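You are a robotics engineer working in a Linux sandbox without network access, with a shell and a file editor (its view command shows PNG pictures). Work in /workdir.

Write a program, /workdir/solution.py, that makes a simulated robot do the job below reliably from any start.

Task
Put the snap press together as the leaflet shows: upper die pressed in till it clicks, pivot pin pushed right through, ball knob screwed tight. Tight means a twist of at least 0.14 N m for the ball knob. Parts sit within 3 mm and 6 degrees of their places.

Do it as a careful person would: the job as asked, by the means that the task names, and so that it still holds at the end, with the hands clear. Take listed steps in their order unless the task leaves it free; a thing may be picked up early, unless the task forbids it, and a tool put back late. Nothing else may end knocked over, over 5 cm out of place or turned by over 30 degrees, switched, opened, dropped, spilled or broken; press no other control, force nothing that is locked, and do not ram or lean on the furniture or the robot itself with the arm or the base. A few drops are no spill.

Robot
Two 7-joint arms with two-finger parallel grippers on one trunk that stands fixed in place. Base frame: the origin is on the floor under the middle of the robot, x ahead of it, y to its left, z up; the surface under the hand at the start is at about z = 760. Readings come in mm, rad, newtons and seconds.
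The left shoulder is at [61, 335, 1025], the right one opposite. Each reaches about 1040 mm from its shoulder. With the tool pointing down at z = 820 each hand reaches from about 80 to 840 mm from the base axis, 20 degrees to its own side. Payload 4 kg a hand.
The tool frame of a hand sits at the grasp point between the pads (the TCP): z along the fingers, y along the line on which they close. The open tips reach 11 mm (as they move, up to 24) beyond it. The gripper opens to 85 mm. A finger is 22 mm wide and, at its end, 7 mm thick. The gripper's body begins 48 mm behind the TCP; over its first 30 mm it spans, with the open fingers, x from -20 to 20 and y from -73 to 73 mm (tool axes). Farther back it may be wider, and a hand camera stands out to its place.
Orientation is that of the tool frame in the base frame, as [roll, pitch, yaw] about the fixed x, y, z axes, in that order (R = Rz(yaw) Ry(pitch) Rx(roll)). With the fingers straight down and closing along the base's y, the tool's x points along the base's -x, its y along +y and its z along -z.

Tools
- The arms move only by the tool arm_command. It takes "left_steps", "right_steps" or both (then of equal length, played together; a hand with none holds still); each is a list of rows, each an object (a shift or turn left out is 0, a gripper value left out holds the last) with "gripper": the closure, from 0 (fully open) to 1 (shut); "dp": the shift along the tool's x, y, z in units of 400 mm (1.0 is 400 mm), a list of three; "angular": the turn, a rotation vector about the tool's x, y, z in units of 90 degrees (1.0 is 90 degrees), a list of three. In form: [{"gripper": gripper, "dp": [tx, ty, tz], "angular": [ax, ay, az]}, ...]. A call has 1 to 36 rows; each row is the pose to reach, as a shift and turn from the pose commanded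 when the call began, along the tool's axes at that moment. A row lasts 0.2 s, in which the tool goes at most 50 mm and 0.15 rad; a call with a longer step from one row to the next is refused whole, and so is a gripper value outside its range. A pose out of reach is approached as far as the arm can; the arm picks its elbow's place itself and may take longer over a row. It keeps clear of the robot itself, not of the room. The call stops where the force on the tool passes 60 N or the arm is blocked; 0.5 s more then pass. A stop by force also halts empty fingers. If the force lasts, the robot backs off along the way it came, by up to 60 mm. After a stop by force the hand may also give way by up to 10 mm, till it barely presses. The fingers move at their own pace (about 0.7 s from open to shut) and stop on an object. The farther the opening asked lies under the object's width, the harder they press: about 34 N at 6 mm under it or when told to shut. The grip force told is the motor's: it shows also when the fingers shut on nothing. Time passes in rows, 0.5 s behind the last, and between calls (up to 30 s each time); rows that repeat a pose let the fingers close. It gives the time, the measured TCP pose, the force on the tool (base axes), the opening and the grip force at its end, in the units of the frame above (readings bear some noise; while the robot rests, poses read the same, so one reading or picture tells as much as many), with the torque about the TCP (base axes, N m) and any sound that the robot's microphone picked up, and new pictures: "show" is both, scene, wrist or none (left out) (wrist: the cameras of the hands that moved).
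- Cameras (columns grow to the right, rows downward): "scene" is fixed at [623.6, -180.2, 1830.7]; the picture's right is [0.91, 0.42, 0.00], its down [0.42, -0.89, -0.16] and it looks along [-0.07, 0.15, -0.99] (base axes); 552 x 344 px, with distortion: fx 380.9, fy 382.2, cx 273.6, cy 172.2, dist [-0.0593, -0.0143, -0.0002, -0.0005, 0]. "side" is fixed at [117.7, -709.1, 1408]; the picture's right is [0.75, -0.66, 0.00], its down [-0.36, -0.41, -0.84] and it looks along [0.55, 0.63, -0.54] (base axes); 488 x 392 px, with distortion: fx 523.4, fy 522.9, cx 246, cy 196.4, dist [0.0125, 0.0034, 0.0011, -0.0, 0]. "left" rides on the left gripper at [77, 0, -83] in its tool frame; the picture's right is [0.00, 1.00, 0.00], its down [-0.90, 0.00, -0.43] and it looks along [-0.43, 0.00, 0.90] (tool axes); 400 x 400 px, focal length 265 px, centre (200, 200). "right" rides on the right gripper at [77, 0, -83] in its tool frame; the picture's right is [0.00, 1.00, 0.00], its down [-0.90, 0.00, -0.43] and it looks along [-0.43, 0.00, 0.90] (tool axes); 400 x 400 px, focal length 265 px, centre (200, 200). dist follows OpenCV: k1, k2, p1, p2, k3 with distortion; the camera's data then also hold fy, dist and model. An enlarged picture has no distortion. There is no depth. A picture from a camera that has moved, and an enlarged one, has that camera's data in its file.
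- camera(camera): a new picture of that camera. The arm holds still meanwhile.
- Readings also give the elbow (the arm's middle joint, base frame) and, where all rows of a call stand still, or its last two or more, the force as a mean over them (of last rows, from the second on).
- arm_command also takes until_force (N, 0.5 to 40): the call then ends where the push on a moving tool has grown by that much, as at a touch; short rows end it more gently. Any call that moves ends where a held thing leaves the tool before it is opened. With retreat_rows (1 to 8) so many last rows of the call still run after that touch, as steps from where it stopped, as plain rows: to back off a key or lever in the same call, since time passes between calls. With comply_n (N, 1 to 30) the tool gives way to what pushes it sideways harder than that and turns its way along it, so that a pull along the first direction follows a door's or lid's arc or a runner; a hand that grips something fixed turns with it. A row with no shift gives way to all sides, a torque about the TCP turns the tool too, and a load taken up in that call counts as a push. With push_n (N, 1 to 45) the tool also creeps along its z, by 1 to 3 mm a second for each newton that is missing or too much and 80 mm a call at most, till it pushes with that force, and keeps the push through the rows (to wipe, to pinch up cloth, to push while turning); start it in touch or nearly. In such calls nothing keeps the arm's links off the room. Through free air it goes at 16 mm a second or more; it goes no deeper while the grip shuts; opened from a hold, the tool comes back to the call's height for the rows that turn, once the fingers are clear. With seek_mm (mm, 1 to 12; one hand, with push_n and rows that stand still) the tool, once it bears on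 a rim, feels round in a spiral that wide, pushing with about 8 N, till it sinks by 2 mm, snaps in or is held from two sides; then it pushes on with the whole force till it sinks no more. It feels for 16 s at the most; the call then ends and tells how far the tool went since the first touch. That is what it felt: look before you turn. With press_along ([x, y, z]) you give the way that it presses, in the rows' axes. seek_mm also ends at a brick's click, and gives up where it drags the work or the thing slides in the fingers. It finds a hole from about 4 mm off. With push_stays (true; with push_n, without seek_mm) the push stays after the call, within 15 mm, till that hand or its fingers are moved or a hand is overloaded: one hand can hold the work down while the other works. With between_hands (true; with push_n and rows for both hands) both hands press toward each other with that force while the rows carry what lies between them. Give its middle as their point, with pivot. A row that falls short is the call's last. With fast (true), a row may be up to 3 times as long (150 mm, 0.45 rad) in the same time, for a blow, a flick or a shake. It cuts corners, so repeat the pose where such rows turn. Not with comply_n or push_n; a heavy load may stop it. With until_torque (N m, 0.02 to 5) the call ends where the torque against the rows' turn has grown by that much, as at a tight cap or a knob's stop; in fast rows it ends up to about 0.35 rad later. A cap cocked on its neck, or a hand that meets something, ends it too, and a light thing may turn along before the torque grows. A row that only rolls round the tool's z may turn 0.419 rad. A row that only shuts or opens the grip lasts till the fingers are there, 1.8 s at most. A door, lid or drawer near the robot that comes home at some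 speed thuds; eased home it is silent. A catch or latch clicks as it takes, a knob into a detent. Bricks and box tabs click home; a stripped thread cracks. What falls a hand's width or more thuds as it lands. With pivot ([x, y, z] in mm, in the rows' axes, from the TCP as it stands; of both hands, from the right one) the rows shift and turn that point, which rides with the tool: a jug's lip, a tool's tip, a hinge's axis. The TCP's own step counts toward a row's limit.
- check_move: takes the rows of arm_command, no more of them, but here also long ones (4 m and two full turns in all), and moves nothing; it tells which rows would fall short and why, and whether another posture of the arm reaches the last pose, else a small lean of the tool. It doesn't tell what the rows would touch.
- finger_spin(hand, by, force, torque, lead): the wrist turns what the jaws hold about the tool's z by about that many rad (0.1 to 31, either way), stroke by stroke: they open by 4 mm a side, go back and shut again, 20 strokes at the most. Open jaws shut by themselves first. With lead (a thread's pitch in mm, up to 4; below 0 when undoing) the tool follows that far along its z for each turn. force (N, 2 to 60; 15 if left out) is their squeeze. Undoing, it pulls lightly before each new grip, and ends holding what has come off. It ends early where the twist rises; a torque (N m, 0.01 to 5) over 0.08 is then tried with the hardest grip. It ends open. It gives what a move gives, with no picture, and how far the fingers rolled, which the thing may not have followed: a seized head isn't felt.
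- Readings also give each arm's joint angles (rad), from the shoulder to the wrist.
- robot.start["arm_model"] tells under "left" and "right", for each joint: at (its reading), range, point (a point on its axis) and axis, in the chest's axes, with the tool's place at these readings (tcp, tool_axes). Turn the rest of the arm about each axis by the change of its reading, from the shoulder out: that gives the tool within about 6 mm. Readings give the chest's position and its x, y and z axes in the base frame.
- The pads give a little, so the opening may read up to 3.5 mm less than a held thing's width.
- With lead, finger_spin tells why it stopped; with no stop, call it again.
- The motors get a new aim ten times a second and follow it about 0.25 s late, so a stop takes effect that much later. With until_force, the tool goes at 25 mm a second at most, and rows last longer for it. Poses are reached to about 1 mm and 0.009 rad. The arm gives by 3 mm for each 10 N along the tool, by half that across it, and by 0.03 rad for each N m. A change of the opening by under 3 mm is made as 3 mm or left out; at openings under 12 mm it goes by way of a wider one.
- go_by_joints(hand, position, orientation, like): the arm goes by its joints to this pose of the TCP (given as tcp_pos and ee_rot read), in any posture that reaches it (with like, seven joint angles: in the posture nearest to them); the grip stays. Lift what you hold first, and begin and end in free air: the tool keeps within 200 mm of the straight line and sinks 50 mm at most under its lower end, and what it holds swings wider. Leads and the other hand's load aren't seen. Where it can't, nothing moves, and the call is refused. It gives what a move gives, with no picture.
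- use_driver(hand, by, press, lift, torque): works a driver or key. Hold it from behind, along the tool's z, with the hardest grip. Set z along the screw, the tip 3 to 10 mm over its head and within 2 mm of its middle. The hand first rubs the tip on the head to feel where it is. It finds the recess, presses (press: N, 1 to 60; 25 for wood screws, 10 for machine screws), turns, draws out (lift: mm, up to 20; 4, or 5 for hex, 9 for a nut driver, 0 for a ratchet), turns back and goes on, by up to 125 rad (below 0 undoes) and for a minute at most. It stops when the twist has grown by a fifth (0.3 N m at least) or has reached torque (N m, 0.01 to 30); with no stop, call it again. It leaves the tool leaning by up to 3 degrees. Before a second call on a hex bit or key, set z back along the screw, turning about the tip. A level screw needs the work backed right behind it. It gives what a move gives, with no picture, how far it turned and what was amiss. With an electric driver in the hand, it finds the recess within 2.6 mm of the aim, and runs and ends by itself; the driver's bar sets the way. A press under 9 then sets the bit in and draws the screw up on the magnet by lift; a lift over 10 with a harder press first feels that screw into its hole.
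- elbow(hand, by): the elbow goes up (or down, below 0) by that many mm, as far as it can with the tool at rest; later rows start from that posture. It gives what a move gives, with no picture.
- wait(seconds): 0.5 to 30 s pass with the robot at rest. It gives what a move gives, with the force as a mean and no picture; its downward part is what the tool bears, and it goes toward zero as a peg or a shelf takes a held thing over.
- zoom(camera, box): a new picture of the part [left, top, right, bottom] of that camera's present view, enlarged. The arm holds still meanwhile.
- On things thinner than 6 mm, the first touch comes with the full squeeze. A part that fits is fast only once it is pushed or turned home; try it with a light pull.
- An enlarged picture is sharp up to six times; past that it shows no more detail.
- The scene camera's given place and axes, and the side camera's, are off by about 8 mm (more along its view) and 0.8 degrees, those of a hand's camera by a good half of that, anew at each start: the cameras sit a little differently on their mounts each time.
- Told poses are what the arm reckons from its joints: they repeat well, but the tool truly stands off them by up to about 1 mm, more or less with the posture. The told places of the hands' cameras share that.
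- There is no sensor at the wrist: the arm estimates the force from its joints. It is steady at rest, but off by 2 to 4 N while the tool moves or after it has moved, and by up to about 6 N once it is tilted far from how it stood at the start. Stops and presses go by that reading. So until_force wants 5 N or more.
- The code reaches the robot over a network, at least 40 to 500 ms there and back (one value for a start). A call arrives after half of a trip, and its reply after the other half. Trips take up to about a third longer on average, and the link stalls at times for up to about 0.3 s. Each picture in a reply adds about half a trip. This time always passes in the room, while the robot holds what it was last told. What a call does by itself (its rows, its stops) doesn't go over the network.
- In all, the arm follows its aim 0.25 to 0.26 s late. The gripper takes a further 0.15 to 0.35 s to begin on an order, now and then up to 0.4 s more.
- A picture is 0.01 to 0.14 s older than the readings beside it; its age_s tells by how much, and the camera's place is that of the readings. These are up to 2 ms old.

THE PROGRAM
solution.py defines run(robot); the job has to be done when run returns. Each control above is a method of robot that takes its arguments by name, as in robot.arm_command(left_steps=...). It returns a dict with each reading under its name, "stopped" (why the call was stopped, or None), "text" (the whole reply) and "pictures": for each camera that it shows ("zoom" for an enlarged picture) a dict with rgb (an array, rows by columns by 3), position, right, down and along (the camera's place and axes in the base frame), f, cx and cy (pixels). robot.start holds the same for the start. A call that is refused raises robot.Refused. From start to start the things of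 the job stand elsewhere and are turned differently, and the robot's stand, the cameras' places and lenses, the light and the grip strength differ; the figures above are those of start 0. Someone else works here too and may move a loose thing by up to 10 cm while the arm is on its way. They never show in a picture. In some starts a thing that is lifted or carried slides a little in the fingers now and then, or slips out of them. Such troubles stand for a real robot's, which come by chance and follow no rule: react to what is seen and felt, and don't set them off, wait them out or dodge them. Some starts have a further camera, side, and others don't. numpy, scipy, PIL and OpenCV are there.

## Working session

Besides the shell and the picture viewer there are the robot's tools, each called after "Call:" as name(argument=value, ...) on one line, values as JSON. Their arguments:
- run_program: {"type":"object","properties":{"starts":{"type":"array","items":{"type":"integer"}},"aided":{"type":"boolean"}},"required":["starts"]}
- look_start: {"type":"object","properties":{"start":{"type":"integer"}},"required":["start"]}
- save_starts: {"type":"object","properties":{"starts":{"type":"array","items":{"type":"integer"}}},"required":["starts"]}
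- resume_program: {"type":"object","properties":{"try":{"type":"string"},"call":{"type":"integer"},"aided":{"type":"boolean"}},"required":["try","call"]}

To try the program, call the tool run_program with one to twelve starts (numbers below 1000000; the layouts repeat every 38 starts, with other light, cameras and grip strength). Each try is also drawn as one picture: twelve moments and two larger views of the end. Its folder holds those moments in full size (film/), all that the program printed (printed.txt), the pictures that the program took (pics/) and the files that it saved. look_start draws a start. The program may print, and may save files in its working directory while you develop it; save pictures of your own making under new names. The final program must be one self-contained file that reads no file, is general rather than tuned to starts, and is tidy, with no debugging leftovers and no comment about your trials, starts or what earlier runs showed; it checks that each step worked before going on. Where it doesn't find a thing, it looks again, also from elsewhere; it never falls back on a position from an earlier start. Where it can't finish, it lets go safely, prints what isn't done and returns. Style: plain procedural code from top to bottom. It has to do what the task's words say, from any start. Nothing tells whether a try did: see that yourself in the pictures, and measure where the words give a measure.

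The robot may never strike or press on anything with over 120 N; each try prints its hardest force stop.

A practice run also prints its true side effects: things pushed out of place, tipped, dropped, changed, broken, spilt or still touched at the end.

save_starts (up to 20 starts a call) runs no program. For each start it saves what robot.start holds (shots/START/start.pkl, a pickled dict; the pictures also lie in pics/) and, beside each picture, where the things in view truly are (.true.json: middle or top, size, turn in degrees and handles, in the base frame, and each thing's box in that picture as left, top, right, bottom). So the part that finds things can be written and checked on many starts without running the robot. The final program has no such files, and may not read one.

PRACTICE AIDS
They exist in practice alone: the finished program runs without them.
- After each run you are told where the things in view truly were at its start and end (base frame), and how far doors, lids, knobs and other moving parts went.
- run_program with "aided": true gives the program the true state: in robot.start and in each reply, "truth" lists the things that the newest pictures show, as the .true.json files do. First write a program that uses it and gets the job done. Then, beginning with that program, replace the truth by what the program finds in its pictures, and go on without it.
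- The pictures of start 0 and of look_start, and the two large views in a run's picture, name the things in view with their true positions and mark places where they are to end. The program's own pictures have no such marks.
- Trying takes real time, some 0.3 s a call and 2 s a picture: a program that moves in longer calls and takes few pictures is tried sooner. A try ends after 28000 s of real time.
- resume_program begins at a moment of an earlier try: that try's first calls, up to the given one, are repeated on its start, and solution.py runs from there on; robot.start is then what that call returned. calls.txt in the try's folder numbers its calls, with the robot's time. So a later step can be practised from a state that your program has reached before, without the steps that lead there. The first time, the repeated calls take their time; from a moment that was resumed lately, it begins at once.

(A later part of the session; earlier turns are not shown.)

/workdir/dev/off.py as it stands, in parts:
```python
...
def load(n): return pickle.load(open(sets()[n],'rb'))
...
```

```bash
cd /workdir && cat dev/x0.py dev/xm.py dev/off.py dev/c1.py dev/dims.py
```

```text
# ---- experiment helpers (aided)
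import pickle, time
np.set_printoptions(precision=2, suppress=True, linewidth=170)
PICS = []
TRUTH = {}
NAMES = {"snap press frame": "frame", "lower die": "lower die", "return spring": "spring", "square ram": "ram", "press lever": "lever",
         "pivot pin": "pin", "upper die": "upper die", "ball knob": "knob", "die rack": "rack", "pin cradle": "cradle"}
_call = call
def call(control, **arguments):
    t = time.time()
    reply = _call(control, **arguments)
    for th in reply.get("truth") or []: TRUTH[th["name"]] = th
    link["n"] = link.get("n", 0) + 1
    if reply["stopped"] and "as much as was asked" not in reply["stopped"]: print("   [%d] stopped:" % link["n"], control, reply["stopped"])
    extra = [l for l in reply["text"].split("\n") if not l.startswith(("left_", "right_", "time_s", "chest", "truth", "stop", "left joints", "right joints")) and len(l) < 400 and l.strip()]
    if extra and control not in ("zoom", "camera") and link.get("talk"): print("   [%d]" % link["n"], control, extra)
    return reply
def true_pose(th):
    n = NAMES[th["name"]]; c = th["centre"]; P = shift(c[0], c[1], th["foot_top_z"][0]) @ turn("z", th["yaw"])
    if n == "frame": P = P @ shift(x=-30)
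    if n == "lever": P = P @ shift(87.5, 0, 11)
    if n == "pin": P = shift(*c) @ turn("z", th["yaw"]) @ turn("x", 90) @ shift(z=13)
    return P
def from_truth(robot):
    for th in robot.start["truth"]:
        TRUTH[th["name"]] = th
        if th["name"] in NAMES: things[NAMES[th["name"]]] = true_pose(th)
def show_truth(*names):
    call("camera", camera="scene")
    if "side" in eyes: call("camera", camera="side")
    for k, th in TRUTH.items():
        if any(n in k for n in names): print("   truth", k, th["centre"], th["yaw"], th["tilt"], th["foot_top_z"])
def xsnap(camera, P, half):
    pic = link["robot"].start["pictures"].get(camera) or call("camera", camera=camera)["pictures"][camera]
    if camera in HANDS: C = tool(camera) @ CAMERA
    else:
        C = shift(*pic["position"]); C[:3, :3] = np.array([pic["right"], pic["down"], pic["along"]]).T
    q = placed(inv(C), [P])[0]; H, W = pic["rgb"].shape[:2]
    u, v = np.array([pic["cx"], pic["cy"]]) + pic["f"] * q[:2] / q[2]; w = min(max(W / 12, pic["f"] * half / q[2]), W / 2); h = w * H / W
    u = np.clip(u, w, W - w); v = np.clip(v, h, H - h)
    p = call("zoom", camera=camera, box=[float(u - w), float(v - h), float(u + w), float(v + h)])["pictures"]["zoom"]
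    p["camera"] = camera; p["tools"] = {h: tool(h) for h in HANDS}; p["open"] = {h: opening(h) for h in HANDS}
    PICS.append(p); pickle.dump(PICS, open("pics.pkl", "wb"))
    return p
def slanted(az, el, h, d):
    return shift(z=h) @ turn("z", az) @ turn("y", 90 + el) @ turn("z", 180) @ shift(z=-d)
def best_path(hand, paths, widths, obstacles, load=None, least=1.5):
    t = time.time()
    cost, angles = rate_paths(hand, paths, widths, obstacles, load, least)
    i = int(np.argmin(cost)); print("   plan", hand, np.isfinite(cost).sum(), "of", len(cost), "best", i, cost[i], "t %.1f" % (time.time() - t))
    assert np.isfinite(cost[i])
    return paths[i], angles[i]
def rest(hand, s=1.0):
    r = call("wait", seconds=s); return force(hand)
def refresh(hand, name):
    call("camera", camera="scene"); call("camera", camera=hand)
    th = [t for k, t in TRUTH.items() if NAMES.get(k) == name][0]; P = true_pose(th)
    moved = norm(P[:3, 3] - things[name][:3, 3]) > 3
    things[name] = P
    return moved
def pick(hand, name, grasps, width, wide, up=50, back=50, without=()):
    for _ in range(3):
        paths = [[things[name] @ g @ shift(z=-back), things[name] @ g @ shift(z=-back / 2), things[name] @ g] for g in grasps]
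        path, q = best_path(hand, paths, [wide, width], scene([name, *without]))
        set_jaws(hand, wide)
        t = time.time(); print("   travel", travel(hand, path[0], q), "t %.1f" % (time.time() - t))
        if not refresh(hand, name): break
    settle(hand, path[-1])
    print("   grip", name, set_jaws(hand, 0), link[hand + "_finger_force"], force(hand))
    held[hand] = (name, inv(tool(hand)) @ things.pop(name))
    f0 = rest(hand); settle(hand, raised(tool(hand), up), within=2); print("   lifted", opening(hand), f0, rest(hand))
def out(s, d):
    v = s[:3, 2] * (1, 1, 0); return shift(*(-unit(v) * d)) @ s
def probe(hand, goal, f=8, step=1.5):
    r = glide(hand, goal, step, until_force=f)
    print("   probe left", (inv(things["frame"]) @ goal)[:3, 3] - (inv(things["frame"]) @ tool(hand))[:3, 3], "F", force(hand), "touch" if r["stopped"] else "")
    return r

ARM0 = {'left': {'at': [0.20996, 0.35011, -0.45832, 1.28823, 0.15219, 1.53729, 2.49268], 'range': [[-3.05433, 3.05433], [-2.19911, 2.19911], [-3.05433, 3.05433], [0.03491, 2.53073], [-3.05433, 3.05433], [-2.04204, 2.04204], [-3.05433, 3.05433]], 'point': [[60.0, 330.0, -128.4], [61.1, 335.3, 0.0], [133.0, 326.5, 197.6], [199.8, 306.4, 396.2], [362.0, 175.4, 390.2], [446.2, 111.3, 386.6], [446.1, 111.1, 219.2]], 'axis': [[0.0, 0.0, -1.0], [0.2084, 0.978, 0.0], [0.3355, -0.0715, 0.9393], [0.5933, 0.7905, -0.1517], [0.7962, -0.604, -0.0336], [0.6044, 0.7967, -0.0002], [-0.0002, -0.0001, -1.0]], 'slides': [False, False, False, False, False, False, False], 'tcp': [446.1, 111.1, 77.1], 'tool_axes': [[-1.0, 0.0002, 0.0002], [0.0002, 1.0, -0.0001], [-0.0002, -0.0001, -1.0]]}, 'right': {'at': [-0.66532, 0.46949, -1.50622, 1.53362, 0.47002, 1.57411, 2.30855], 'range': [[-3.05433, 3.05433], [-2.19911, 2.19911], [-3.05433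, 3.05433], [0.03491, 2.53073], [-3.05433, 3.05433], [-2.04204, 2.04204], [-3.05433, 3.05433]], 'point': [[60.0, -330.0, -128.4], [56.7, -334.2, 0.0], [127.6, -398.0, 187.6], [198.3, -452.9, 378.1], [334.6, -295.1, 381.8], [405.8, -216.8, 382.3], [406.0, -216.7, 214.8]], 'axis': [[0.0, 0.0, 1.0], [0.6173, 0.7867, 0.0], [-0.3559, 0.2793, -0.8918], [-0.6604, 0.6001, 0.4515], [-0.674, -0.7387, -0.0041], [-0.7387, 0.6741, -0.0015], [-0.0016, 0.0005, 1.0]], 'slides': [False, False, False, False, False, False, False], 'tcp': [406.2, -216.8, 72.8], 'tool_axes': [[-1.0, 0.0019, -0.0016], [0.0019, 1.0, -0.0005], [0.0016, -0.0005, -1.0]]}}
CHEST0 = [-0.1, 0.1, 1024.7]
SIDE0 = {'position': [117.7, -709.1, 1408.0], 'right': [0.7517, -0.6595, 0.0], 'down': [-0.3587, -0.4089, -0.8391], 'along': [0.5534, 0.6308, -0.5439], 'f': 523.4, 'cx': 246.0, 'cy': 196.4, 'fy': 522.9, 'dist': [0.0125, 0.0034, 0.0011, -0.0, 0.0], 'age_s': 0.027}
def resume(robot, **cams):
    robot.start.setdefault("arm_model", ARM0); robot.start.setdefault("chest position", CHEST0)
    robot.start["pictures"] = {}
    wake(robot)
    for c in ("scene", "side"):
        robot.start["pictures"][c] = call("camera", camera=c)["pictures"][c]; eyes[c] = np.eye(4)
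    robot.start["truth"] = list(TRUTH.values()); from_truth(robot)
    things["leaflet"] = shift(910, -50, TABLE) @ turn("z", -108)
    things["frame"] = shift(651.2, -190.9, TABLE) @ turn("z", 125.85)
    link["talk"] = 1
def seek(hand, way, push, mm):
    r = call("arm_command", **{hand + "_steps": [{"dp": [0, 0, 0]}] * 3}, push_n=push, seek_mm=mm, press_along=list(tool(hand)[:3, :3].T @ np.array(way, float)))
    print("   seek ->", (inv(things["frame"]) @ tool(hand))[:3, 3], force(hand)); return r
def push(hand, way, n, rows=8, **kw):
    r = call("arm_command", **{hand + "_steps": [{"dp": [0, 0, 0]}] * rows}, push_n=n, press_along=list(tool(hand)[:3, :3].T @ np.array(way, float)), **kw)
    print("   push", hand, n, [((inv(things["frame"]) @ tool(h))[:3, 3], force(h)) for h in HANDS]); return r
import sys,glob,pickle,json,os
def build(*files):
    src="".join(open('/workdir/dev/'+f).read() for f in files); open('/tmp/sol_%d.py'%os.getpid(),'w').write(src)
    g={}; exec(compile(src,'/tmp/sol_%d.py'%os.getpid(),'exec'),g); return g
def sets():
    return {int(f.split('start')[1].split('/')[0]):f for f in sorted(glob.glob('/workdir/runs/02[345]_start*/views.pkl'))}
def load(n): return pickle.load(open(sets()[n],'rb'))
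def mont(ims,cols,out,size=None):
    import cv2,numpy as np
    if size: ims=[cv2.resize(i,size,interpolation=cv2.INTER_AREA) for i in ims]
    ims=list(ims)
    while len(ims)%cols: ims.append(ims[0]*0)
    cv2.imwrite(out,np.vstack([np.hstack(ims[i:i+cols]) for i in range(0,len(ims),cols)])[...,::-1])
def prep(g,n):
    import numpy as np
    V=load(n)
    g['eyes'].update(scene=np.eye(4),left=np.eye(4),right=np.eye(4))
    for k,v in V.items():
        for w in (v if isinstance(v,list) else [v]):
            if isinstance(w,dict) and 'rgb' in w: w.setdefault('nudge',np.eye(4))
    T={g['NAMES'][k]:g['true_pose'](t) for k,t in V['truth'].items() if k in g['NAMES']}
    for k,t in V['truth'].items():
        if 'leaflet' in k: T['leaflet']=g['shift'](*t['centre'][:2],760)@g['turn']('z',t['yaw'])
    return V,T
def overlay(g,view,poses,names=None,gamma=0.75,k=1):
    import numpy as np,cv2
    im=(255*(view['rgb']/255.)**gamma).astype(np.uint8).copy()
    if k!=1: im=cv2.resize(im,None,fx=k,fy=k,interpolation=cv2.INTER_CUBIC)
    for name in names or poses:
        P,W=g['outline'](name,poses,view)
        if len(P)==0: continue
        s,nr,sz=g['across'](view,P,W); ok=g['edge_gaps'](view,s,nr)<1+0.4/sz
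        for p,o in zip((s+0.5)*k-0.5,ok): cv2.circle(im,(int(round(p[0])),int(round(p[1]))),1 if k>1 else 0,(0,255,255) if o else (255,0,255),-1)
    return im
def run(robot):
    wake(robot); from_truth(robot); V = {}
    T = []
    _c = globals()["call"]
    def timed(control, **a):
        q0 = {h: posture(h) for h in HANDS}; t0 = link.get("t", 0); r = _c(control, **a); link["t"] = r.get("time_s", t0)
        if control == "go_by_joints": T.append((q0[a["hand"]], posture(a["hand"]), np.array(a["like"]), r["time_s"] - t0))
        return r
    globals()["call"] = timed
    for h in HANDS: park(h)
    V["scene"] = overview()
    def update():
        for th in TRUTH.values():
            if th["name"] in NAMES: things[NAMES[th["name"]]] = true_pose(th)
            if "leaflet" in th["name"]: things["leaflet"] = shift(*th["centre"][:2], TABLE) @ turn("z", th["yaw"])
    update()
    if "leaflet" not in things:
        y = TRUTH["square ram"]["yaw"]; things["leaflet"] = shift(*things["ram"][:2, 3], TABLE) @ turn("z", y) @ shift(80, 230, 0); print("leaflet guessed")
    V["truth0"] = dict(TRUTH)
    for h in HANDS:
        vs = []
        for k in range(3):
            t = time.time(); pts = corners("frame", things["frame"])
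            ok = go_and_look(h, pts[::5], (300, 380), unlike=vs)
            if ok: vs.append(shoot(h, pts, 5))
            print(h, k, ok, tool(h)[:3, 3], "%.1f" % (time.time() - t))
        V["frame", h] = vs
        for name in ("lower die", "ram", "upper die", "spring", "knob", "lever", "pin"):
            if name in things and (things[name][1, 3] > 0) == (h == "left"):
                pts = corners(name, things[name]); t = time.time()
                ok = go_and_look(h, pts, (230, 300), slopes=(50, 65, 80))
                if ok: V[name] = shoot(h, pts, 30); V[name]["truth"] = dict(TRUTH)
                print(h, name, ok, "%.1f" % (time.time() - t))
        park(h)
    V["arm_model"] = robot.start["arm_model"]; V["chest"] = robot.start["chest position"]; V["link"] = {k: v for k, v in link.items() if k.startswith(HANDS)}
    V["timing"] = T; V["truth"] = dict(TRUTH)
    pickle.dump(V, open("views.pkl", "wb"))
import numpy as np, cv2
def dimfit(g, name, maker, D, cases, rounds=(1.5,1,0.7,0.5,0.5), prior=0.3):
    """cases: list of dict(views, poses, spread, eyes). Jointly refines dims D and the poses (Schur)."""
    G=type('G',(),g); keys=list(D); D=dict(D); D0=dict(D)
    def setm(D):
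        sol,lines=maker(type('P',(),D)); g['SHAPES'][name]=g['shape'](sol,lines); return np.vstack(list(sol)+[l for l,_ in lines])
    for reach in rounds:
        V0=setm(D); dV=np.array([(np.vstack((lambda m:list(m[0])+[l for l,_ in m[1]])(maker(type('P',(),{**D,k:D[k]+.01}))))-V0)/.01 for k in keys])
        H=np.eye(len(keys))*prior; b=np.array([D0[k]-D[k] for k in keys])*prior; res=[]
        sol,lines=maker(type('P',(),D)); cuts=np.cumsum([0]+[len(s) for s in sol]+[len(l) for l,_ in lines])
        for c in cases:
            g['eyes'].update(c['eyes']); c.setdefault('expected',c['poses'][name]); axes=c.get('axes',g['shift'](*g['middle_of'](name,c['expected'])))
            c['poses']=g['fit'](c['views'],c['poses'],{name:(axes,c['spread'],c['expected'])},(reach,))
            P=c['poses'][name]; rows=[];e=[];w=[]
            for v in c['views']:
                pts,ways=g['outline'](name,c['poses'],v,3)
                if len(pts)<4: continue
                s,nr,sz=g['across'](v,pts,ways); off,cl=g['nearest_edges'](v,s,nr,max(2,round(reach/np.median(sz))))
                eye=g['eye_of'](v); N=np.c_[nr,-(nr*(s+.5-v['centre'])).sum(1)/v['f']]@eye[:3,:3].T
                L=g['placed'](np.linalg.inv(P),pts); W=ways@P[:3,:3]; rel=V0[None]-L[:,None]; t=(rel*W[:,None]).sum(-1); d=np.linalg.norm(rel-t[...,None]*W[:,None],axis=-1)
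                ia=np.where(t<=0,d,9).argmin(1); ib=np.where(t>0,d,9).argmin(1); r=np.arange(len(L)); u=(-t[r,ia]/(t[r,ib]-t[r,ia]+1e-9))[:,None]
                J=((dV[:,ia]*(1-u)+dV[:,ib]*u)*(N@P[:3,:3])).sum(-1).T
                loc=N@axes[:3,:3]; rows.append(np.c_[J,loc,np.radians(np.cross(g['placed'](np.linalg.inv(axes),pts),loc))]); e.append(off*sz); w.append(cl/(.3+sz)**2/(1+(off*sz/(.3*reach))**2))
            if not rows: continue
            A=np.vstack(rows);e=np.concatenate(e);w=np.concatenate(w);k=len(keys); M=A.T@(A*w[:,None]); q=A.T@(w*e)
            B=np.linalg.inv(M[k:,k:]+np.diag(c['spread']**-2.0)); H+=M[:k,:k]-M[:k,k:]@B@M[k:,:k]; b+=q[:k]-M[:k,k:]@B@q[k:]; res.append(np.median(abs(e)))
        for k,x in zip(keys,np.linalg.solve(H,b)): D[k]+=x
    setm(D); sd=np.sqrt(np.diag(np.linalg.inv(H)))
    print(name,' '.join('%s=%.2f(%.2f)'%(k,D[k],s) for k,s in zip(keys,sd)),'res %.2f'%np.median(res)); return D
def makers(g):
    lathe,circle,grid,on_edge,oblong=[g[k] for k in 'lathe circle grid on_edge oblong'.split()]; UP=(0,0,1)
    return {
 'lower die':(lambda p:([lathe((p.r-p.c0,p.z),(p.r,p.z+p.c0),(p.r,p.top-p.c),(p.r-p.c,p.top)),lathe((p.s-p.sc,0),(p.s,p.sc),(p.s,p.z))],[(circle(p.lr,p.top),UP)]),dict(r=12,z=14,c0=.6,c=.6,top=31,s=4.5,sc=.8,lr=11.3)),
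 'upper die':(lambda p:([lathe((p.r-p.c0,0),(p.r,p.c0),(p.r,p.z-p.c),(p.r-p.c,p.z)),lathe((p.s,p.z),(p.s,p.top-p.sc),(p.t,p.top))],[(circle(p.lr,p.z),UP),(circle(p.t,p.top),UP)]),dict(r=11,z=15,c0=.7,c=.7,top=25,s=3.8,sc=1.5,t=2.8,lr=10.3)),
 'spring':(lambda p:([lathe((p.r-1.3,p.z0),(p.r,p.z0+1.3),(p.r,p.top-1.3),(p.r-1.3,p.top))],[]),dict(r=15.5,z0=0,top=32)),
 'ram':(lambda p:([lathe((p.r-p.c0,p.z),(p.r,p.z+p.c0),(p.r,p.top-p.c),(p.r-p.c,p.top)),grid((-p.s,p.s),(-p.s,p.s),(0,p.z))],[(circle(p.lr,p.top),UP)]),dict(r=16.5,z=80,c0=1.5,c=1.5,top=93,s=8,lr=15.2)),
 'knob':(lambda p:([lathe((p.n,0),*[(p.r*np.cos(a),p.z+p.r*np.sin(a)) for a in np.radians(np.linspace(-30,88,15))])],[]),dict(r=18,z=19,n=10.5)),
 'pin':(lambda p:([lathe((p.r-.7,0),(p.r,.7),(p.r,p.top-p.c),(p.r-p.c,p.top)),lathe((p.t,-p.l),(p.s,-p.l+p.sc),(p.s,0))],[]),dict(r=9,top=12,c=.7,s=3.8,t=2.3,l=38,sc=2.7)),
 'lever':(lambda p:([on_edge(np.array([(x,z,y) for x,z in [(p.h,11),(p.h,-p.b),(-p.k,-p.b),(-178,p.e),(-178,11)] for y in (-p.w,p.w)])),
     lathe((p.br-1.5,p.b0),(p.br,p.b0+1.5),(p.br,p.b1-1),(p.br-1,p.b1))+(-p.x,0,0),lathe((p.s,p.b1),(p.s,p.top-1),(p.s-.8,p.top))+(-p.x,0,0)],
     [(oblong(-178,p.h-1,-p.lw,p.lw,11),UP),(on_edge(circle(p.hr,p.w))+(0,0,p.hz),(0,1,0)),(on_edge(circle(p.hr,-p.w))+(0,0,p.hz),(0,-1,0))]),
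     dict(h=19,b=11,k=105,e=0,w=6,br=9,b0=-1,b1=11,x=185,s=4,top=23,lw=5.7,hr=4.5,hz=0))}
```

```bash
cd /workdir && cat dev/x1.py dev/x3.py dev/x5.py dev/x6.py dev/x7.py dev/x8.py dev/x9.py
```

```text
def run(robot):
    wake(robot); from_truth(robot)
    things["leaflet"] = shift(910, -50, TABLE) @ turn("z", -108)
    things["frame"] = shift(651.2, -190.9, TABLE) @ turn("z", 125.85)
    F = things["frame"]; print(F)
    for h in HANDS:
        t = time.time(); park(h); print("park", tool(h)[:3, 3], posture(h), time.time() - t)
    call("camera", camera="scene")
    link["talk"] = 1
    # lower die
    hand, name = "right", "lower die"
    pick(hand, name, [slanted(az, 28, 27, 16) for az in range(0, 360, 10)], 24, 44)
    G = inv(held[hand][1])
    seats = [F @ SEATS[name] @ turn("z", az) @ G for az in range(0, 360, 10)]
    paths = [[raised(s @ shift(z=0), 18) @ shift() for _ in range(1)] for s in seats]
    paths = [[out(raised(s, 17), 70), out(raised(s, 17), 35), raised(s, 17), s] for s in seats]
    path, q = best_path(hand, paths, [24, 34], scene())
    print(travel(hand, path[0], q)); settle(hand, path[2]); settle(hand, raised(path[3], 14), within=0.2)
    print(rest(hand)); probe(hand, raised(path[3], -2)); print(rest(hand))
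    set_jaws(hand, 40); held.pop(hand); fitted[name] = SEATS[name]
    settle(hand, out(tool(hand), 70), within=3)
    snap(hand, F[:3, 3] + (0, 0, 50), 40); show_truth("lower", "frame")
    # spring
    name = "spring"
    pick(hand, name, [slanted(az, 90, 22, 14) for az in range(0, 360, 15)], 31, 50)
    G = inv(held[hand][1])
    seats = [F @ SEATS[name] @ turn("z", az) @ G for az in range(0, 360, 15)]
    path, q = best_path(hand, [[raised(s, 60), raised(s, 30), s] for s in seats], [31, 44], scene())
    print(travel(hand, path[0], q)); settle(hand, raised(path[2], 7), within=0.2)
    snap(hand, F[:3, 3] + (0, 0, 165), 40)
    print(rest(hand)); probe(hand, raised(path[2], -3)); print(rest(hand))
    set_jaws(hand, 44); held.pop(hand); fitted[name] = SEATS[name]
    settle(hand, raised(tool(hand), 60), within=3)
    snap(hand, F[:3, 3] + (0, 0, 165), 40); show_truth("spring", "frame")
    # ram
    name = "ram"; hand = "right"
    gs = [slanted(az, el, 90, 18) for az in range(0, 360, 45) for el in (60,)]
    pick(hand, name, gs, 33, 50, up=45)
    G = inv(held[hand][1])
    seats = [F @ SEATS[name] @ turn("z", az) @ G for az in range(0, 360, 90)]
    path, q = best_path(hand, [[raised(s, 110), raised(s, 55), s] for s in seats], [33, 46], scene(['spring']))
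    print(travel(hand, path[0], q)); settle(hand, raised(path[2], 85), within=0.2)
    snap(hand, F[:3, 3] + (0, 0, 190), 60); snap("side", F[:3, 3] + (0, 0, 190), 80)
    print(rest(hand)); probe(hand, raised(path[2], 52), step=3); settle(hand, raised(path[2], 52), within=0.2); probe(hand, raised(path[2], -3)); print(rest(hand))
    snap("side", F[:3, 3] + (0, 0, 160), 80)
    set_jaws(hand, 46); held.pop(hand); fitted[name] = SEATS[name]
    settle(hand, raised(tool(hand), 60), within=3)
    snap("side", F[:3, 3] + (0, 0, 160), 80); show_truth("spring", "frame", "ram")
    # press on the ram with shut fingers
    set_jaws(hand, 0)
    top = F @ shift(z=197)
    path, q = best_path(hand, [[top @ slanted(az, 90, 20, 24), top @ slanted(az, 90, 4, 24)] for az in range(0, 360, 30)], [0], scene())
    travel(hand, path[0], q); settle(hand, path[1]); print(rest(hand))
    for f in (6, 6, 8, 8):
        probe(hand, raised(path[1], -24), f); print(rest(hand)); show_truth("ram", "spring")
    snap("side", F[:3, 3] + (0, 0, 160), 80)
    settle(hand, raised(path[0], 20)); show_truth("ram", "spring", "frame")
def run(robot):
    resume(robot); F = things["frame"]
    for n in ("lower die", "spring", "ram"): things.pop(n, 0); fitted[n] = SEATS[n]
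    hand = "right"
    top = F @ shift(z=197)
    settle(hand, raised(tool(hand), TABLE + 197 + 26 - tool(hand)[2, 3]))
    call("arm_command", right_steps=[{"dp": [0, 0, 0]}] * 10, push_n=35); print((inv(F) @ tool(hand))[:3, 3], force(hand)); show_truth("ram", "spring")
    glide(hand, raised(tool(hand), 60)); set_jaws(hand, 40); park(hand)
    name = "upper die"
    pick("left", name, [slanted(az, 90, 17.2, 24) for az in range(0, 360, 15)], 7.6, 30)
    X = shift(480, 0, 900)
    GA = inv(held["left"][1])
    GB = slanted(90, 15, 3, 15)
    A = X @ slanted(90, 90, 17.2, 24)
    print(go_to_best("left", [A, A @ turn("z", 180)])); 
    X = tool("left") @ held["left"][1]; X[:3, :3] = np.eye(3)
    B = X @ GB
    print(go_to_best("right", [B @ shift(z=-70)]))
    snap("right", X[:3, 3] + (0, 0, 10), 40)
    print(settle("right", B, step=8), tool("right")[:3, 3] - B[:3, 3])
    snap("right", X[:3, 3] + (0, 0, 10), 40); snap("side", X[:3, 3], 60)
    print(set_jaws("right", 0), force("right"), force("left"))
    set_jaws("left", 30); held.pop("left"); held["right"] = (name, inv(tool("right")) @ X)
    settle("left", raised(tool("left"), 70), within=3); show_truth("upper"); print(X[:3, 3])
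    snap("right", X[:3, 3] + (0, 0, 10), 40)
    park("left")
    G = inv(held["right"][1])
    seats = [F @ SEATS[name] @ turn("z", az) @ G for az in range(0, 360, 10)]
    paths = [[out(raised(s, -13), 70), out(raised(s, -13), 35), raised(s, -13), s] for s in seats]
    path, q = best_path("right", paths, [22, 34], scene(), least=0.5)
    print(travel("right", path[0], q)); settle("right", path[2]); settle("right", raised(path[3], -11), within=0.2)
    show_truth("upper"); snap("side", F[:3, 3] + (0, 0, 100), 60)
    set_jaws("left", 0)
    def press(az, el, h): return top @ shift(z=h + 11 * np.cos(np.radians(el))) @ turn("z", az) @ shift(x=11 * np.sin(np.radians(el))) @ slanted(0, el, 0, 24)
    pp, q = best_path("left", [[press(az, el, 30), press(az, el, 3)] for az in range(0, 360, 15) for el in (30, 45, 60, 90)], [0], scene())
    print(travel("left", pp[0], q)); settle("left", pp[1]); print(pp[1])
    snap("left", top[:3, 3], 50); snap("side", F[:3, 3] + (0, 0, 150), 100)
    print(rest("right")); probe("right", raised(path[3], 0), 8, step=1); show_truth("upper", "ram"); print(rest("right"), force("left"))
    snap("side", F[:3, 3] + (0, 0, 150), 100)
    for _ in range(4):
        call("arm_command", right_steps=[{"dp": list(tool("right")[:3, :3].T @ (0, 0, k / 400))} for k in (1, 2, 3, 3, 3)])
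        print((inv(F) @ tool("right") @ held["right"][1])[:3, 3], force("right"), force("left")); show_truth("upper", "ram")
    snap("side", F[:3, 3] + (0, 0, 150), 100)
def run(robot):
    resume(robot); F = things["frame"]
    for n in ("lower die", "spring", "ram", "upper die"): things.pop(n, 0); fitted[n] = SEATS[n]
    push("right", (0, 0, 1), 2, rows=8); print(rest("right"), force("left"))
    set_jaws("right", 36); print(force("right"), (inv(F) @ tool("right"))[:3, 3]); settle("right", out(tool("right"), 70), within=3)
    glide("left", raised(tool("left"), 60)); show_truth("upper", "ram", "frame")
    snap("right", F[:3, 3] + (0, 0, 95), 40)
    park("left"); park("right"); show_truth("upper", "ram", "frame", "lever", "pin", "knob")
    for th in TRUTH.values():
        if NAMES.get(th["name"]) in ("lever", "pin", "knob", "cradle", "rack"): things[NAMES[th["name"]]] = true_pose(th)
    hand, name = "right", "lever"
    pick(hand, name, [shift(x=-80) @ slanted(az, 90, -4, 24) for az in (0, 180)], 12, 36)
    G = inv(held[hand][1]); s = F @ SEATS[name] @ shift(x=-0.3) @ G
    path, q = best_path(hand, [[raised(s, 80), raised(s, 40), s]], [12, 30], scene())
    print(travel(hand, path[0], q)); settle(hand, raised(s, 29), within=0.2); show_truth("press lever"); print(F @ SEATS[name] @ (-87.5, 0, 0, 1))
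    snap(hand, placed(F, [PIVOT])[0], 50); snap("side", placed(F, [PIVOT])[0], 60)
    print(rest(hand)); probe(hand, raised(s, -2), 8); show_truth("press lever")
    if tool(hand)[2, 3] > s[2, 3] + 3: return
    set_jaws(hand, 30); held.pop(hand); fitted[name] = SEATS[name]
    settle(hand, raised(tool(hand), 60), within=3); show_truth("press lever"); snap("side", placed(F, [PIVOT])[0], 40)
    name = "pin"
    P = things["pin"]; up = P[:3, :3].T @ (0, 0, 1); az = np.degrees(np.arctan2(-up[1], -up[0]))
    pick(hand, name, [slanted(az, 0, 12.5, 18) @ turn("z", f) for f in (0, 180)], 18, 36)
    G = inv(held[hand][1]); seats = [F @ SEATS[name] @ turn("z", a) for a in range(0, 360, 15)]
    paths = [[s @ shift(z=70) @ G, s @ shift(z=42) @ G, s @ G] for s in seats]
    paths = [p for p in paths if p[0][2, 2] < -0.8]
    path, q = best_path(hand, paths, [18, 30], scene(), least=0.5)
    way = F[:3, 1]
    print(travel(hand, path[0], q)); settle(hand, path[1], within=0.2); show_truth("pivot"); snap(hand, placed(F, [PIVOT])[0], 50)
    print(rest(hand))
    for d in (30, 20, 12, 8, 5, 2, -1):
        r = probe(hand, shift(*(-way * d)) @ path[2], 6, step=1); print(d, F[:3, :3].T @ rest(hand), (inv(F) @ tool(hand) @ held[hand][1])[:3, 3])
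        if r["stopped"] or abs(force(hand) @ way) > 6: break
    show_truth("pivot", "frame", "press lever"); snap(hand, placed(F, [PIVOT])[0], 50); snap("side", placed(F, [PIVOT])[0], 40)
def run(robot):
    resume(robot); F = things["frame"]
    for n in ("lower die", "spring", "ram", "upper die"): things.pop(n, 0); fitted[n] = SEATS[n]
    hand, name = "right", "lever"
    things.pop("lever", 0)
    things["pin"] = true_pose(dict(name="pivot pin", centre=[651, -334, 778], foot_top_z=[767, 0], yaw=-131))
    s = F @ shift(x=-3.5) @ inv(F) @ raised(tool(hand), -29)
    settle(hand, raised(s, 29), within=0.2); print(rest(hand)); probe(hand, raised(s, -1), 8); show_truth("press lever"); print(rest(hand))
    for k in range(5):
        glide(hand, F @ shift(x=1) @ inv(F) @ tool(hand)); print(F[:3, :3].T @ force(hand), (inv(F) @ tool(hand))[:3, 3])
        if F[:3, 0] @ force(hand) < -3.5: break
    show_truth("press lever", "frame")
    if tool(hand)[2, 3] > s[2, 3] + 3: return
    set_jaws(hand, 30); fitted[name] = SEATS[name]
    settle(hand, raised(tool(hand), 60), within=3); show_truth("press lever"); snap("side", placed(F, [PIVOT])[0], 40)
    name = "pin"
    P = things["pin"]; up = P[:3, :3].T @ (0, 0, 1); az = np.degrees(np.arctan2(-up[1], -up[0]))
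    pick(hand, name, [slanted(az, 0, 12.5, 18) @ turn("z", f) for f in (0, 180)], 18, 36)
    G = inv(held[hand][1]); seats = [F @ SEATS[name] @ turn("z", a) for a in range(0, 360, 15)]
    paths = [[s @ shift(z=70) @ G, s @ shift(z=42) @ G, s @ G] for s in seats]
    paths = [p for p in paths if p[0][2, 2] < -0.8]
    path, q = best_path(hand, paths, [18, 30], scene(), least=0.5)
    way = F[:3, 1]
    print(travel(hand, path[0], q)); settle(hand, path[1], within=0.2); show_truth("pivot"); snap(hand, placed(F, [PIVOT])[0], 50)
    print(rest(hand))
    for d in (30, 20, 12, 8, 5, 2, -1):
        r = probe(hand, shift(*(-way * d)) @ path[2], 6, step=1); print(d, F[:3, :3].T @ rest(hand), (inv(F) @ tool(hand) @ held[hand][1])[:3, 3])
        if r["stopped"] or abs(force(hand) @ way) > 6: break
    show_truth("pivot", "frame", "press lever"); snap(hand, placed(F, [PIVOT])[0], 50); snap("side", placed(F, [PIVOT])[0], 40)
    set_jaws(hand, 32); held.pop(hand); fitted[name] = SEATS[name]
    settle(hand, tool(hand) @ shift(z=-60), within=3); show_truth("pivot", "frame", "press lever")
    snap(hand, placed(F, [PIVOT])[0], 50)
    park(hand)
    name = "knob"
    pick(hand, name, [slanted(az, 90, 19, 15) for az in range(0, 360, 30)], 36, 54, without=["rack"])
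    G = inv(held[hand][1]); seats = [F @ SEATS[name] @ turn("z", az) @ G for az in range(0, 360, 30)]
    path, q = best_path(hand, [[raised(s, 35), s] for s in seats], [36, 50], scene())
    print(travel(hand, path[0], q)); settle(hand, raised(path[1], 15), within=0.2); show_truth("knob", "press lever"); print(F @ SEATS[name][:, 3])
    snap(hand, (F @ SEATS[name])[:3, 3], 40); snap("side", (F @ SEATS[name])[:3, 3], 50)
    print(rest(hand)); probe(hand, raised(path[1], 0), 6, step=1); show_truth("knob", "press lever", "frame"); print(rest(hand))
def run(robot):
    resume(robot); F = things["frame"] = shift(651.7, -190.7, TABLE) @ turn("z", 125.85)
    for n in ("lower die", "spring", "ram", "upper die", "lever", "pin"): things.pop(n, 0); fitted[n] = SEATS[n]
    hand, name = "right", "knob"
    pick(hand, name, [slanted(az, 60, 19, 15) for az in range(0, 360, 30)], 36, 54, without=["rack"])
    G = inv(held[hand][1]); seats = [F @ SEATS[name] @ turn("z", az) @ G for az in range(0, 360, 30)]
    path, q = best_path(hand, [[raised(s, 35), s] for s in seats], [36, 50], scene())
    print(travel(hand, path[0], q)); settle(hand, raised(path[1], 15), within=0.2); show_truth("knob", "press lever"); print(F @ SEATS[name][:, 3])
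    snap("side", (F @ SEATS[name])[:3, 3], 50)
    print(rest(hand)); probe(hand, raised(path[1], 0), 6, step=1); show_truth("knob", "press lever", "frame"); print(rest(hand))
    snap("side", (F @ SEATS[name])[:3, 3], 50)
    print(set_jaws(hand, 50)); held.pop(hand); fitted[name] = raised(SEATS[name], 8); rest(hand, 2); show_truth("knob")
    settle(hand, tool(hand) @ shift(z=-50), within=3); show_truth("knob"); snap("side", (F @ SEATS[name])[:3, 3], 50)
def run(robot):
    resume(robot); F = things["frame"] = shift(651.7, -190.7, TABLE) @ turn("z", 125.85)
    for n in ("lower die", "spring", "ram", "upper die", "lever", "pin", "knob"): things.pop(n, 0); fitted[n] = SEATS[n]
    fitted["knob"] = raised(SEATS["knob"], 7); fitted["pin"] = SEATS["pin"] @ shift(z=7)
    hand = "right"; way = F[:3, 1]
    set_jaws(hand, 0); S = F @ SEATS["pin"]
    paths = [[S @ shift(z=z) @ slanted(az, 0, 11, 17) @ turn("z", f) for z in (45, 25)] for az in range(0, 360, 15) for f in (0, 180)]
    paths = [p for p in paths if p[0][2, 2] < -0.8]
    path, q = best_path(hand, paths, [0], scene())
    print(travel(hand, path[0], q)); settle(hand, path[1]); show_truth("pivot", "frame"); print(F[:3, :3].T @ rest(hand))
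    settle(hand, shift(*(way * 11)) @ path[1], step=2); show_truth("pivot", "frame")
    for k in range(9):
        call("arm_command", right_steps=[{"dp": list(tool(hand)[:3, :3].T @ way / 400 * 1.2)}] * 3)
        print(k, (inv(S) @ tool(hand))[2, 3] - 11 + 17 * 0 - 12, F[:3, :3].T @ force(hand)); show_truth("pivot", "frame")
        if TRUTH["snap press frame"]["tilt"] > 0 or abs(way @ force(hand)) > 20: break
    settle(hand, path[0], within=2); show_truth("pivot", "frame"); snap(hand, S[:3, 3], 40)
    fitted["pin"] = SEATS["pin"]
    set_jaws(hand, 54); K = F @ fitted["knob"]
    path, q = best_path(hand, [[K @ slanted(az, 90, 19, 15 + d) for d in (40, 0)] for az in range(0, 360, 30)], [36, 54], scene(["knob"]))
    print(travel(hand, path[0], q)); settle(hand, path[1]); show_truth("knob", "pivot")
    for k in range(4):
        r = call("finger_spin", hand=hand, by=12.6, force=15, torque=0.2, lead=1.25); print(r["stopped"], (inv(F) @ tool(hand))[:3, 3], link["right_wrist_torque"], force(hand), opening(hand))
        print([l for l in r["text"].split("\n") if not l.startswith(("left", "right", "truth", "chest"))][:6], [k for k in r if not k.startswith(HANDS)])
        show_truth("knob", "pivot", "frame", "press lever")
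    settle(hand, raised(tool(hand), 50), within=3); snap("side", K[:3, 3], 50); show_truth("knob", "pivot", "frame", "press lever")
def run(robot):
    resume(robot); F = things["frame"] = shift(651.7, -190.7, TABLE) @ turn("z", 125.85)
    for n in ("lower die", "spring", "ram", "upper die", "lever", "pin", "knob"): things.pop(n, 0); fitted[n] = SEATS[n]
    fitted["knob"] = raised(SEATS["knob"], 7); fitted["pin"] = SEATS["pin"] @ shift(z=7)
    hand = "right"; way = F[:3, 1]
    show_truth("pivot"); rest(hand, 30); rest(hand, 30); show_truth("pivot")
    fitted["pin"] = SEATS["pin"]
    set_jaws(hand, 54); K = F @ fitted["knob"]
    path, q = best_path(hand, [[K @ slanted(az, 90, 19, 15 + d) for d in (16, 0)] for az in range(0, 360, 30)], [36, 54], scene(["knob"]))
    print(travel(hand, path[0], q)); settle(hand, path[1]); show_truth("knob", "pivot")
    for k in range(4):
        r = call("finger_spin", hand=hand, by=12.6, force=15, torque=0.2, lead=1.25); print(r["stopped"], (inv(F) @ tool(hand))[:3, 3], link["right_wrist_torque"], force(hand), opening(hand))
        print([l for l in r["text"].split("\n") if not l.startswith(("left", "right", "truth", "chest"))][:6], [k for k in r if not k.startswith(HANDS)])
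        show_truth("knob", "pivot", "frame", "press lever")
    settle(hand, raised(tool(hand), 50), within=3); snap("side", K[:3, 3], 50); show_truth("knob", "pivot", "frame", "press lever")
```

View /workdir/start0/pics/000_scene.png

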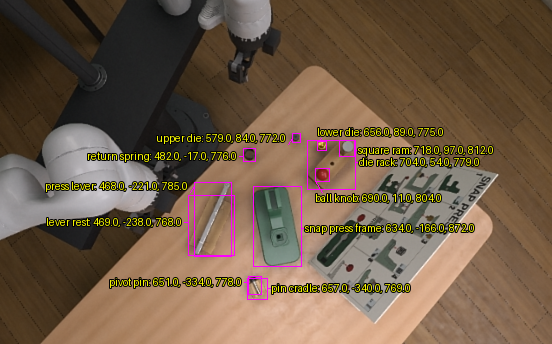

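View /workdir/start0/pics/000_side.png

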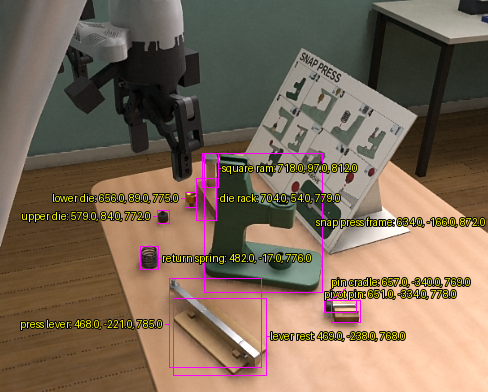

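```bash
cd /workdir && cat > /tmp/lay.py <<'E'
import json,glob,pickle,numpy as np
for n in range(20):
    T={}
    for f in glob.glob(f'shots/{n}/**/*.true.json',recursive=True):
        d=json.load(open(f)); 
        for t in (d if isinstance(d,list) else d.get('things',[])): T[t['name']]=t
    s=pickle.load(open(f'shots/{n}/start.pkl','rb'))
    print(n,'side' if 'side' in s['pictures'] else '', ' '.join('%s(%d,%d,%d|%d,%d)'%(k.split()[-1][:3] if 'die' not in k or 'rack' in k else k[:3],*np.round(t['centre'])-(0,0,760),t.get('yaw',0),t.get('tilt',0)) for k,t in sorted(T.items()) if k in ('snap press frame','lower die','press lever','pivot pin','ball knob','square ram','upper die','return spring')))
print(T['press lever']); print(s['chest position'])
E
python3 /tmp/lay.py
```

```text
0 side kno(690,11,44|-108,0) low(656,89,15|101,0) pin(651,-334,18|-131,90) lev(468,-221,25|-88,0) spr(482,-17,16|-118,0) fra(634,-166,112|126,0) ram(718,97,52|-108,180) upp(579,84,12|-133,180)
1 side kno(566,256,44|-57,0) low(541,294,26|-57,0) pin(775,-4,18|-73,90) lev(618,-180,25|-51,0) spr(482,198,16|164,0) fra(573,75,112|-40,0) ram(516,332,52|-57,180) upp(420,130,12|-81,180)
2 side kno(703,259,44|-100,0) low(711,303,26|-100,0) pin(577,-164,18|-109,90) lev(451,-32,19|-99,6) spr(528,209,16|43,0) fra(597,15,112|107,0) ram(719,348,52|-100,180) upp(565,336,12|-134,180)
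3 side kno(754,154,44|-86,0) low(751,199,26|-86,0) pin(616,-181,18|-85,90) lev(447,-216,25|62,0) spr(481,-12,16|-38,0) fra(587,18,112|-94,0) ram(748,244,52|-86,180) upp(634,217,12|-78,180)
4 side kno(749,65,44|-85,0) low(745,110,26|-85,0) pin(630,-308,18|-121,90) lev(447,-150,8|62,90) spr(581,198,16|115,0) fra(630,-119,112|-84,0) ram(741,155,52|-85,180) upp(667,184,12|-86,180)
5 side kno(687,99,44|-108,0) low(701,141,26|-108,0) pin(683,-194,18|-103,90) lev(509,-146,8|-88,90) spr(564,84,16|24,0) fra(627,-74,112|171,0) ram(715,184,52|-108,180) upp(569,205,12|-109,180)
6 side kno(639,110,44|-96,0) low(644,155,26|-96,0) pin(486,-335,18|-99,90) lev(483,27,17|-141,0) spr(630,-23,16|169,0) fra(554,-156,112|-178,0) ram(649,200,52|-96,180) upp(466,194,12|-90,180)
7 side kno(711,83,44|-92,0) low(712,128,26|-92,0) pin(615,-330,18|-140,90) lev(443,-251,25|-84,0) spr(446,-52,16|-68,0) fra(615,-107,112|-48,0) ram(713,173,52|-92,180) upp(617,199,12|-101,180)
8 side kno(692,171,44|-81,0) low(684,215,26|-81,0) pin(659,-232,18|-116,90) lev(414,-289,17|48,0) spr(493,-51,16|-95,0) fra(630,-2,112|-116,0) ram(677,259,52|-81,180) upp(587,218,12|-78,180)
9 side kno(750,143,44|-102,0) low(759,187,26|-102,0) pin(735,-211,18|-126,90) lev(503,-161,25|-93,0) spr(646,308,16|154,0) fra(655,28,112|176,0) ram(769,231,52|-102,180) upp(567,195,12|-139,180)
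10 side kno(682,146,44|-105,0) low(694,189,26|-105,0) pin(665,-216,18|-126,90) lev(444,-267,25|72,0) spr(573,314,16|41,0) fra(641,-29,112|101,0) ram(705,233,52|-105,180) upp(554,155,12|-88,180)
11 side 
12 side kno(608,120,44|-55,0) low(582,157,26|-55,0) pin(741,-92,18|-66,90) lev(763,-239,17|47,0) spr(535,-103,16|145,0) fra(670,8,112|42,0) ram(556,194,52|-55,180) upp(394,213,12|-28,180)
13 side kno(756,113,44|-94,0) low(760,158,26|-94,0) pin(701,-276,18|-69,90) lev(405,-191,8|64,90) spr(586,178,16|46,0) fra(676,-90,112|-87,0) ram(763,203,52|-94,180) upp(642,71,12|-127,180)
14 side kno(626,95,44|-101,0) low(635,139,26|-101,0) pin(487,-291,18|-107,90) lev(294,-350,17|80,0) spr(393,-90,16|43,0) fra(571,-111,112|53,0) ram(643,183,52|-101,180) upp(617,34,12|-109,180)
15 side kno(537,230,44|-44,0) low(505,261,26|-44,0) pin(805,-98,18|-51,90) lev(626,-198,25|131,0) spr(540,-28,16|-115,0) fra(648,39,112|-54,0) ram(473,293,52|-44,180) upp(387,136,12|-80,180)
16 side kno(732,220,44|-89,0) low(731,265,26|-89,0) pin(504,-86,18|-106,90) lev(467,-238,25|125,0) spr(533,20,16|76,0) fra(663,-32,112|72,0) ram(730,310,52|-89,180) upp(622,184,12|-85,180)
17 side kno(740,61,44|-108,0) low(707,134,15|-86,0) pin(588,-325,18|-109,90) lev(509,-289,25|90,0) spr(554,84,16|39,0) fra(668,-139,112|30,0) ram(768,147,52|-108,180) upp(632,120,12|-109,180)
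18 side kno(652,58,44|-101,0) low(660,102,26|-101,0) pin(515,-261,18|-88,90) lev(329,-284,8|-99,90) spr(553,241,16|-139,0) fra(509,-96,112|-91,0) ram(669,146,52|-101,180) upp(579,92,12|-140,180)
19 side kno(669,102,44|-90,0) low(620,153,15|167,0) pin(566,-330,18|-70,90) lev(401,-302,25|-81,0) spr(513,-191,16|-62,0) fra(467,-26,112|-83,0) ram(668,192,52|-90,180) upp(506,178,12|-115,180)
{'name': 'press lever', 'centre': [401.0, -302.0, 785.0], 'size': [214.0, 18.0, 34.0], 'yaw': -81.0, 'tilt': 0, 'foot_top_z': [768.0, 802.0]}
[0.2, 0.3, 1024.8]
```

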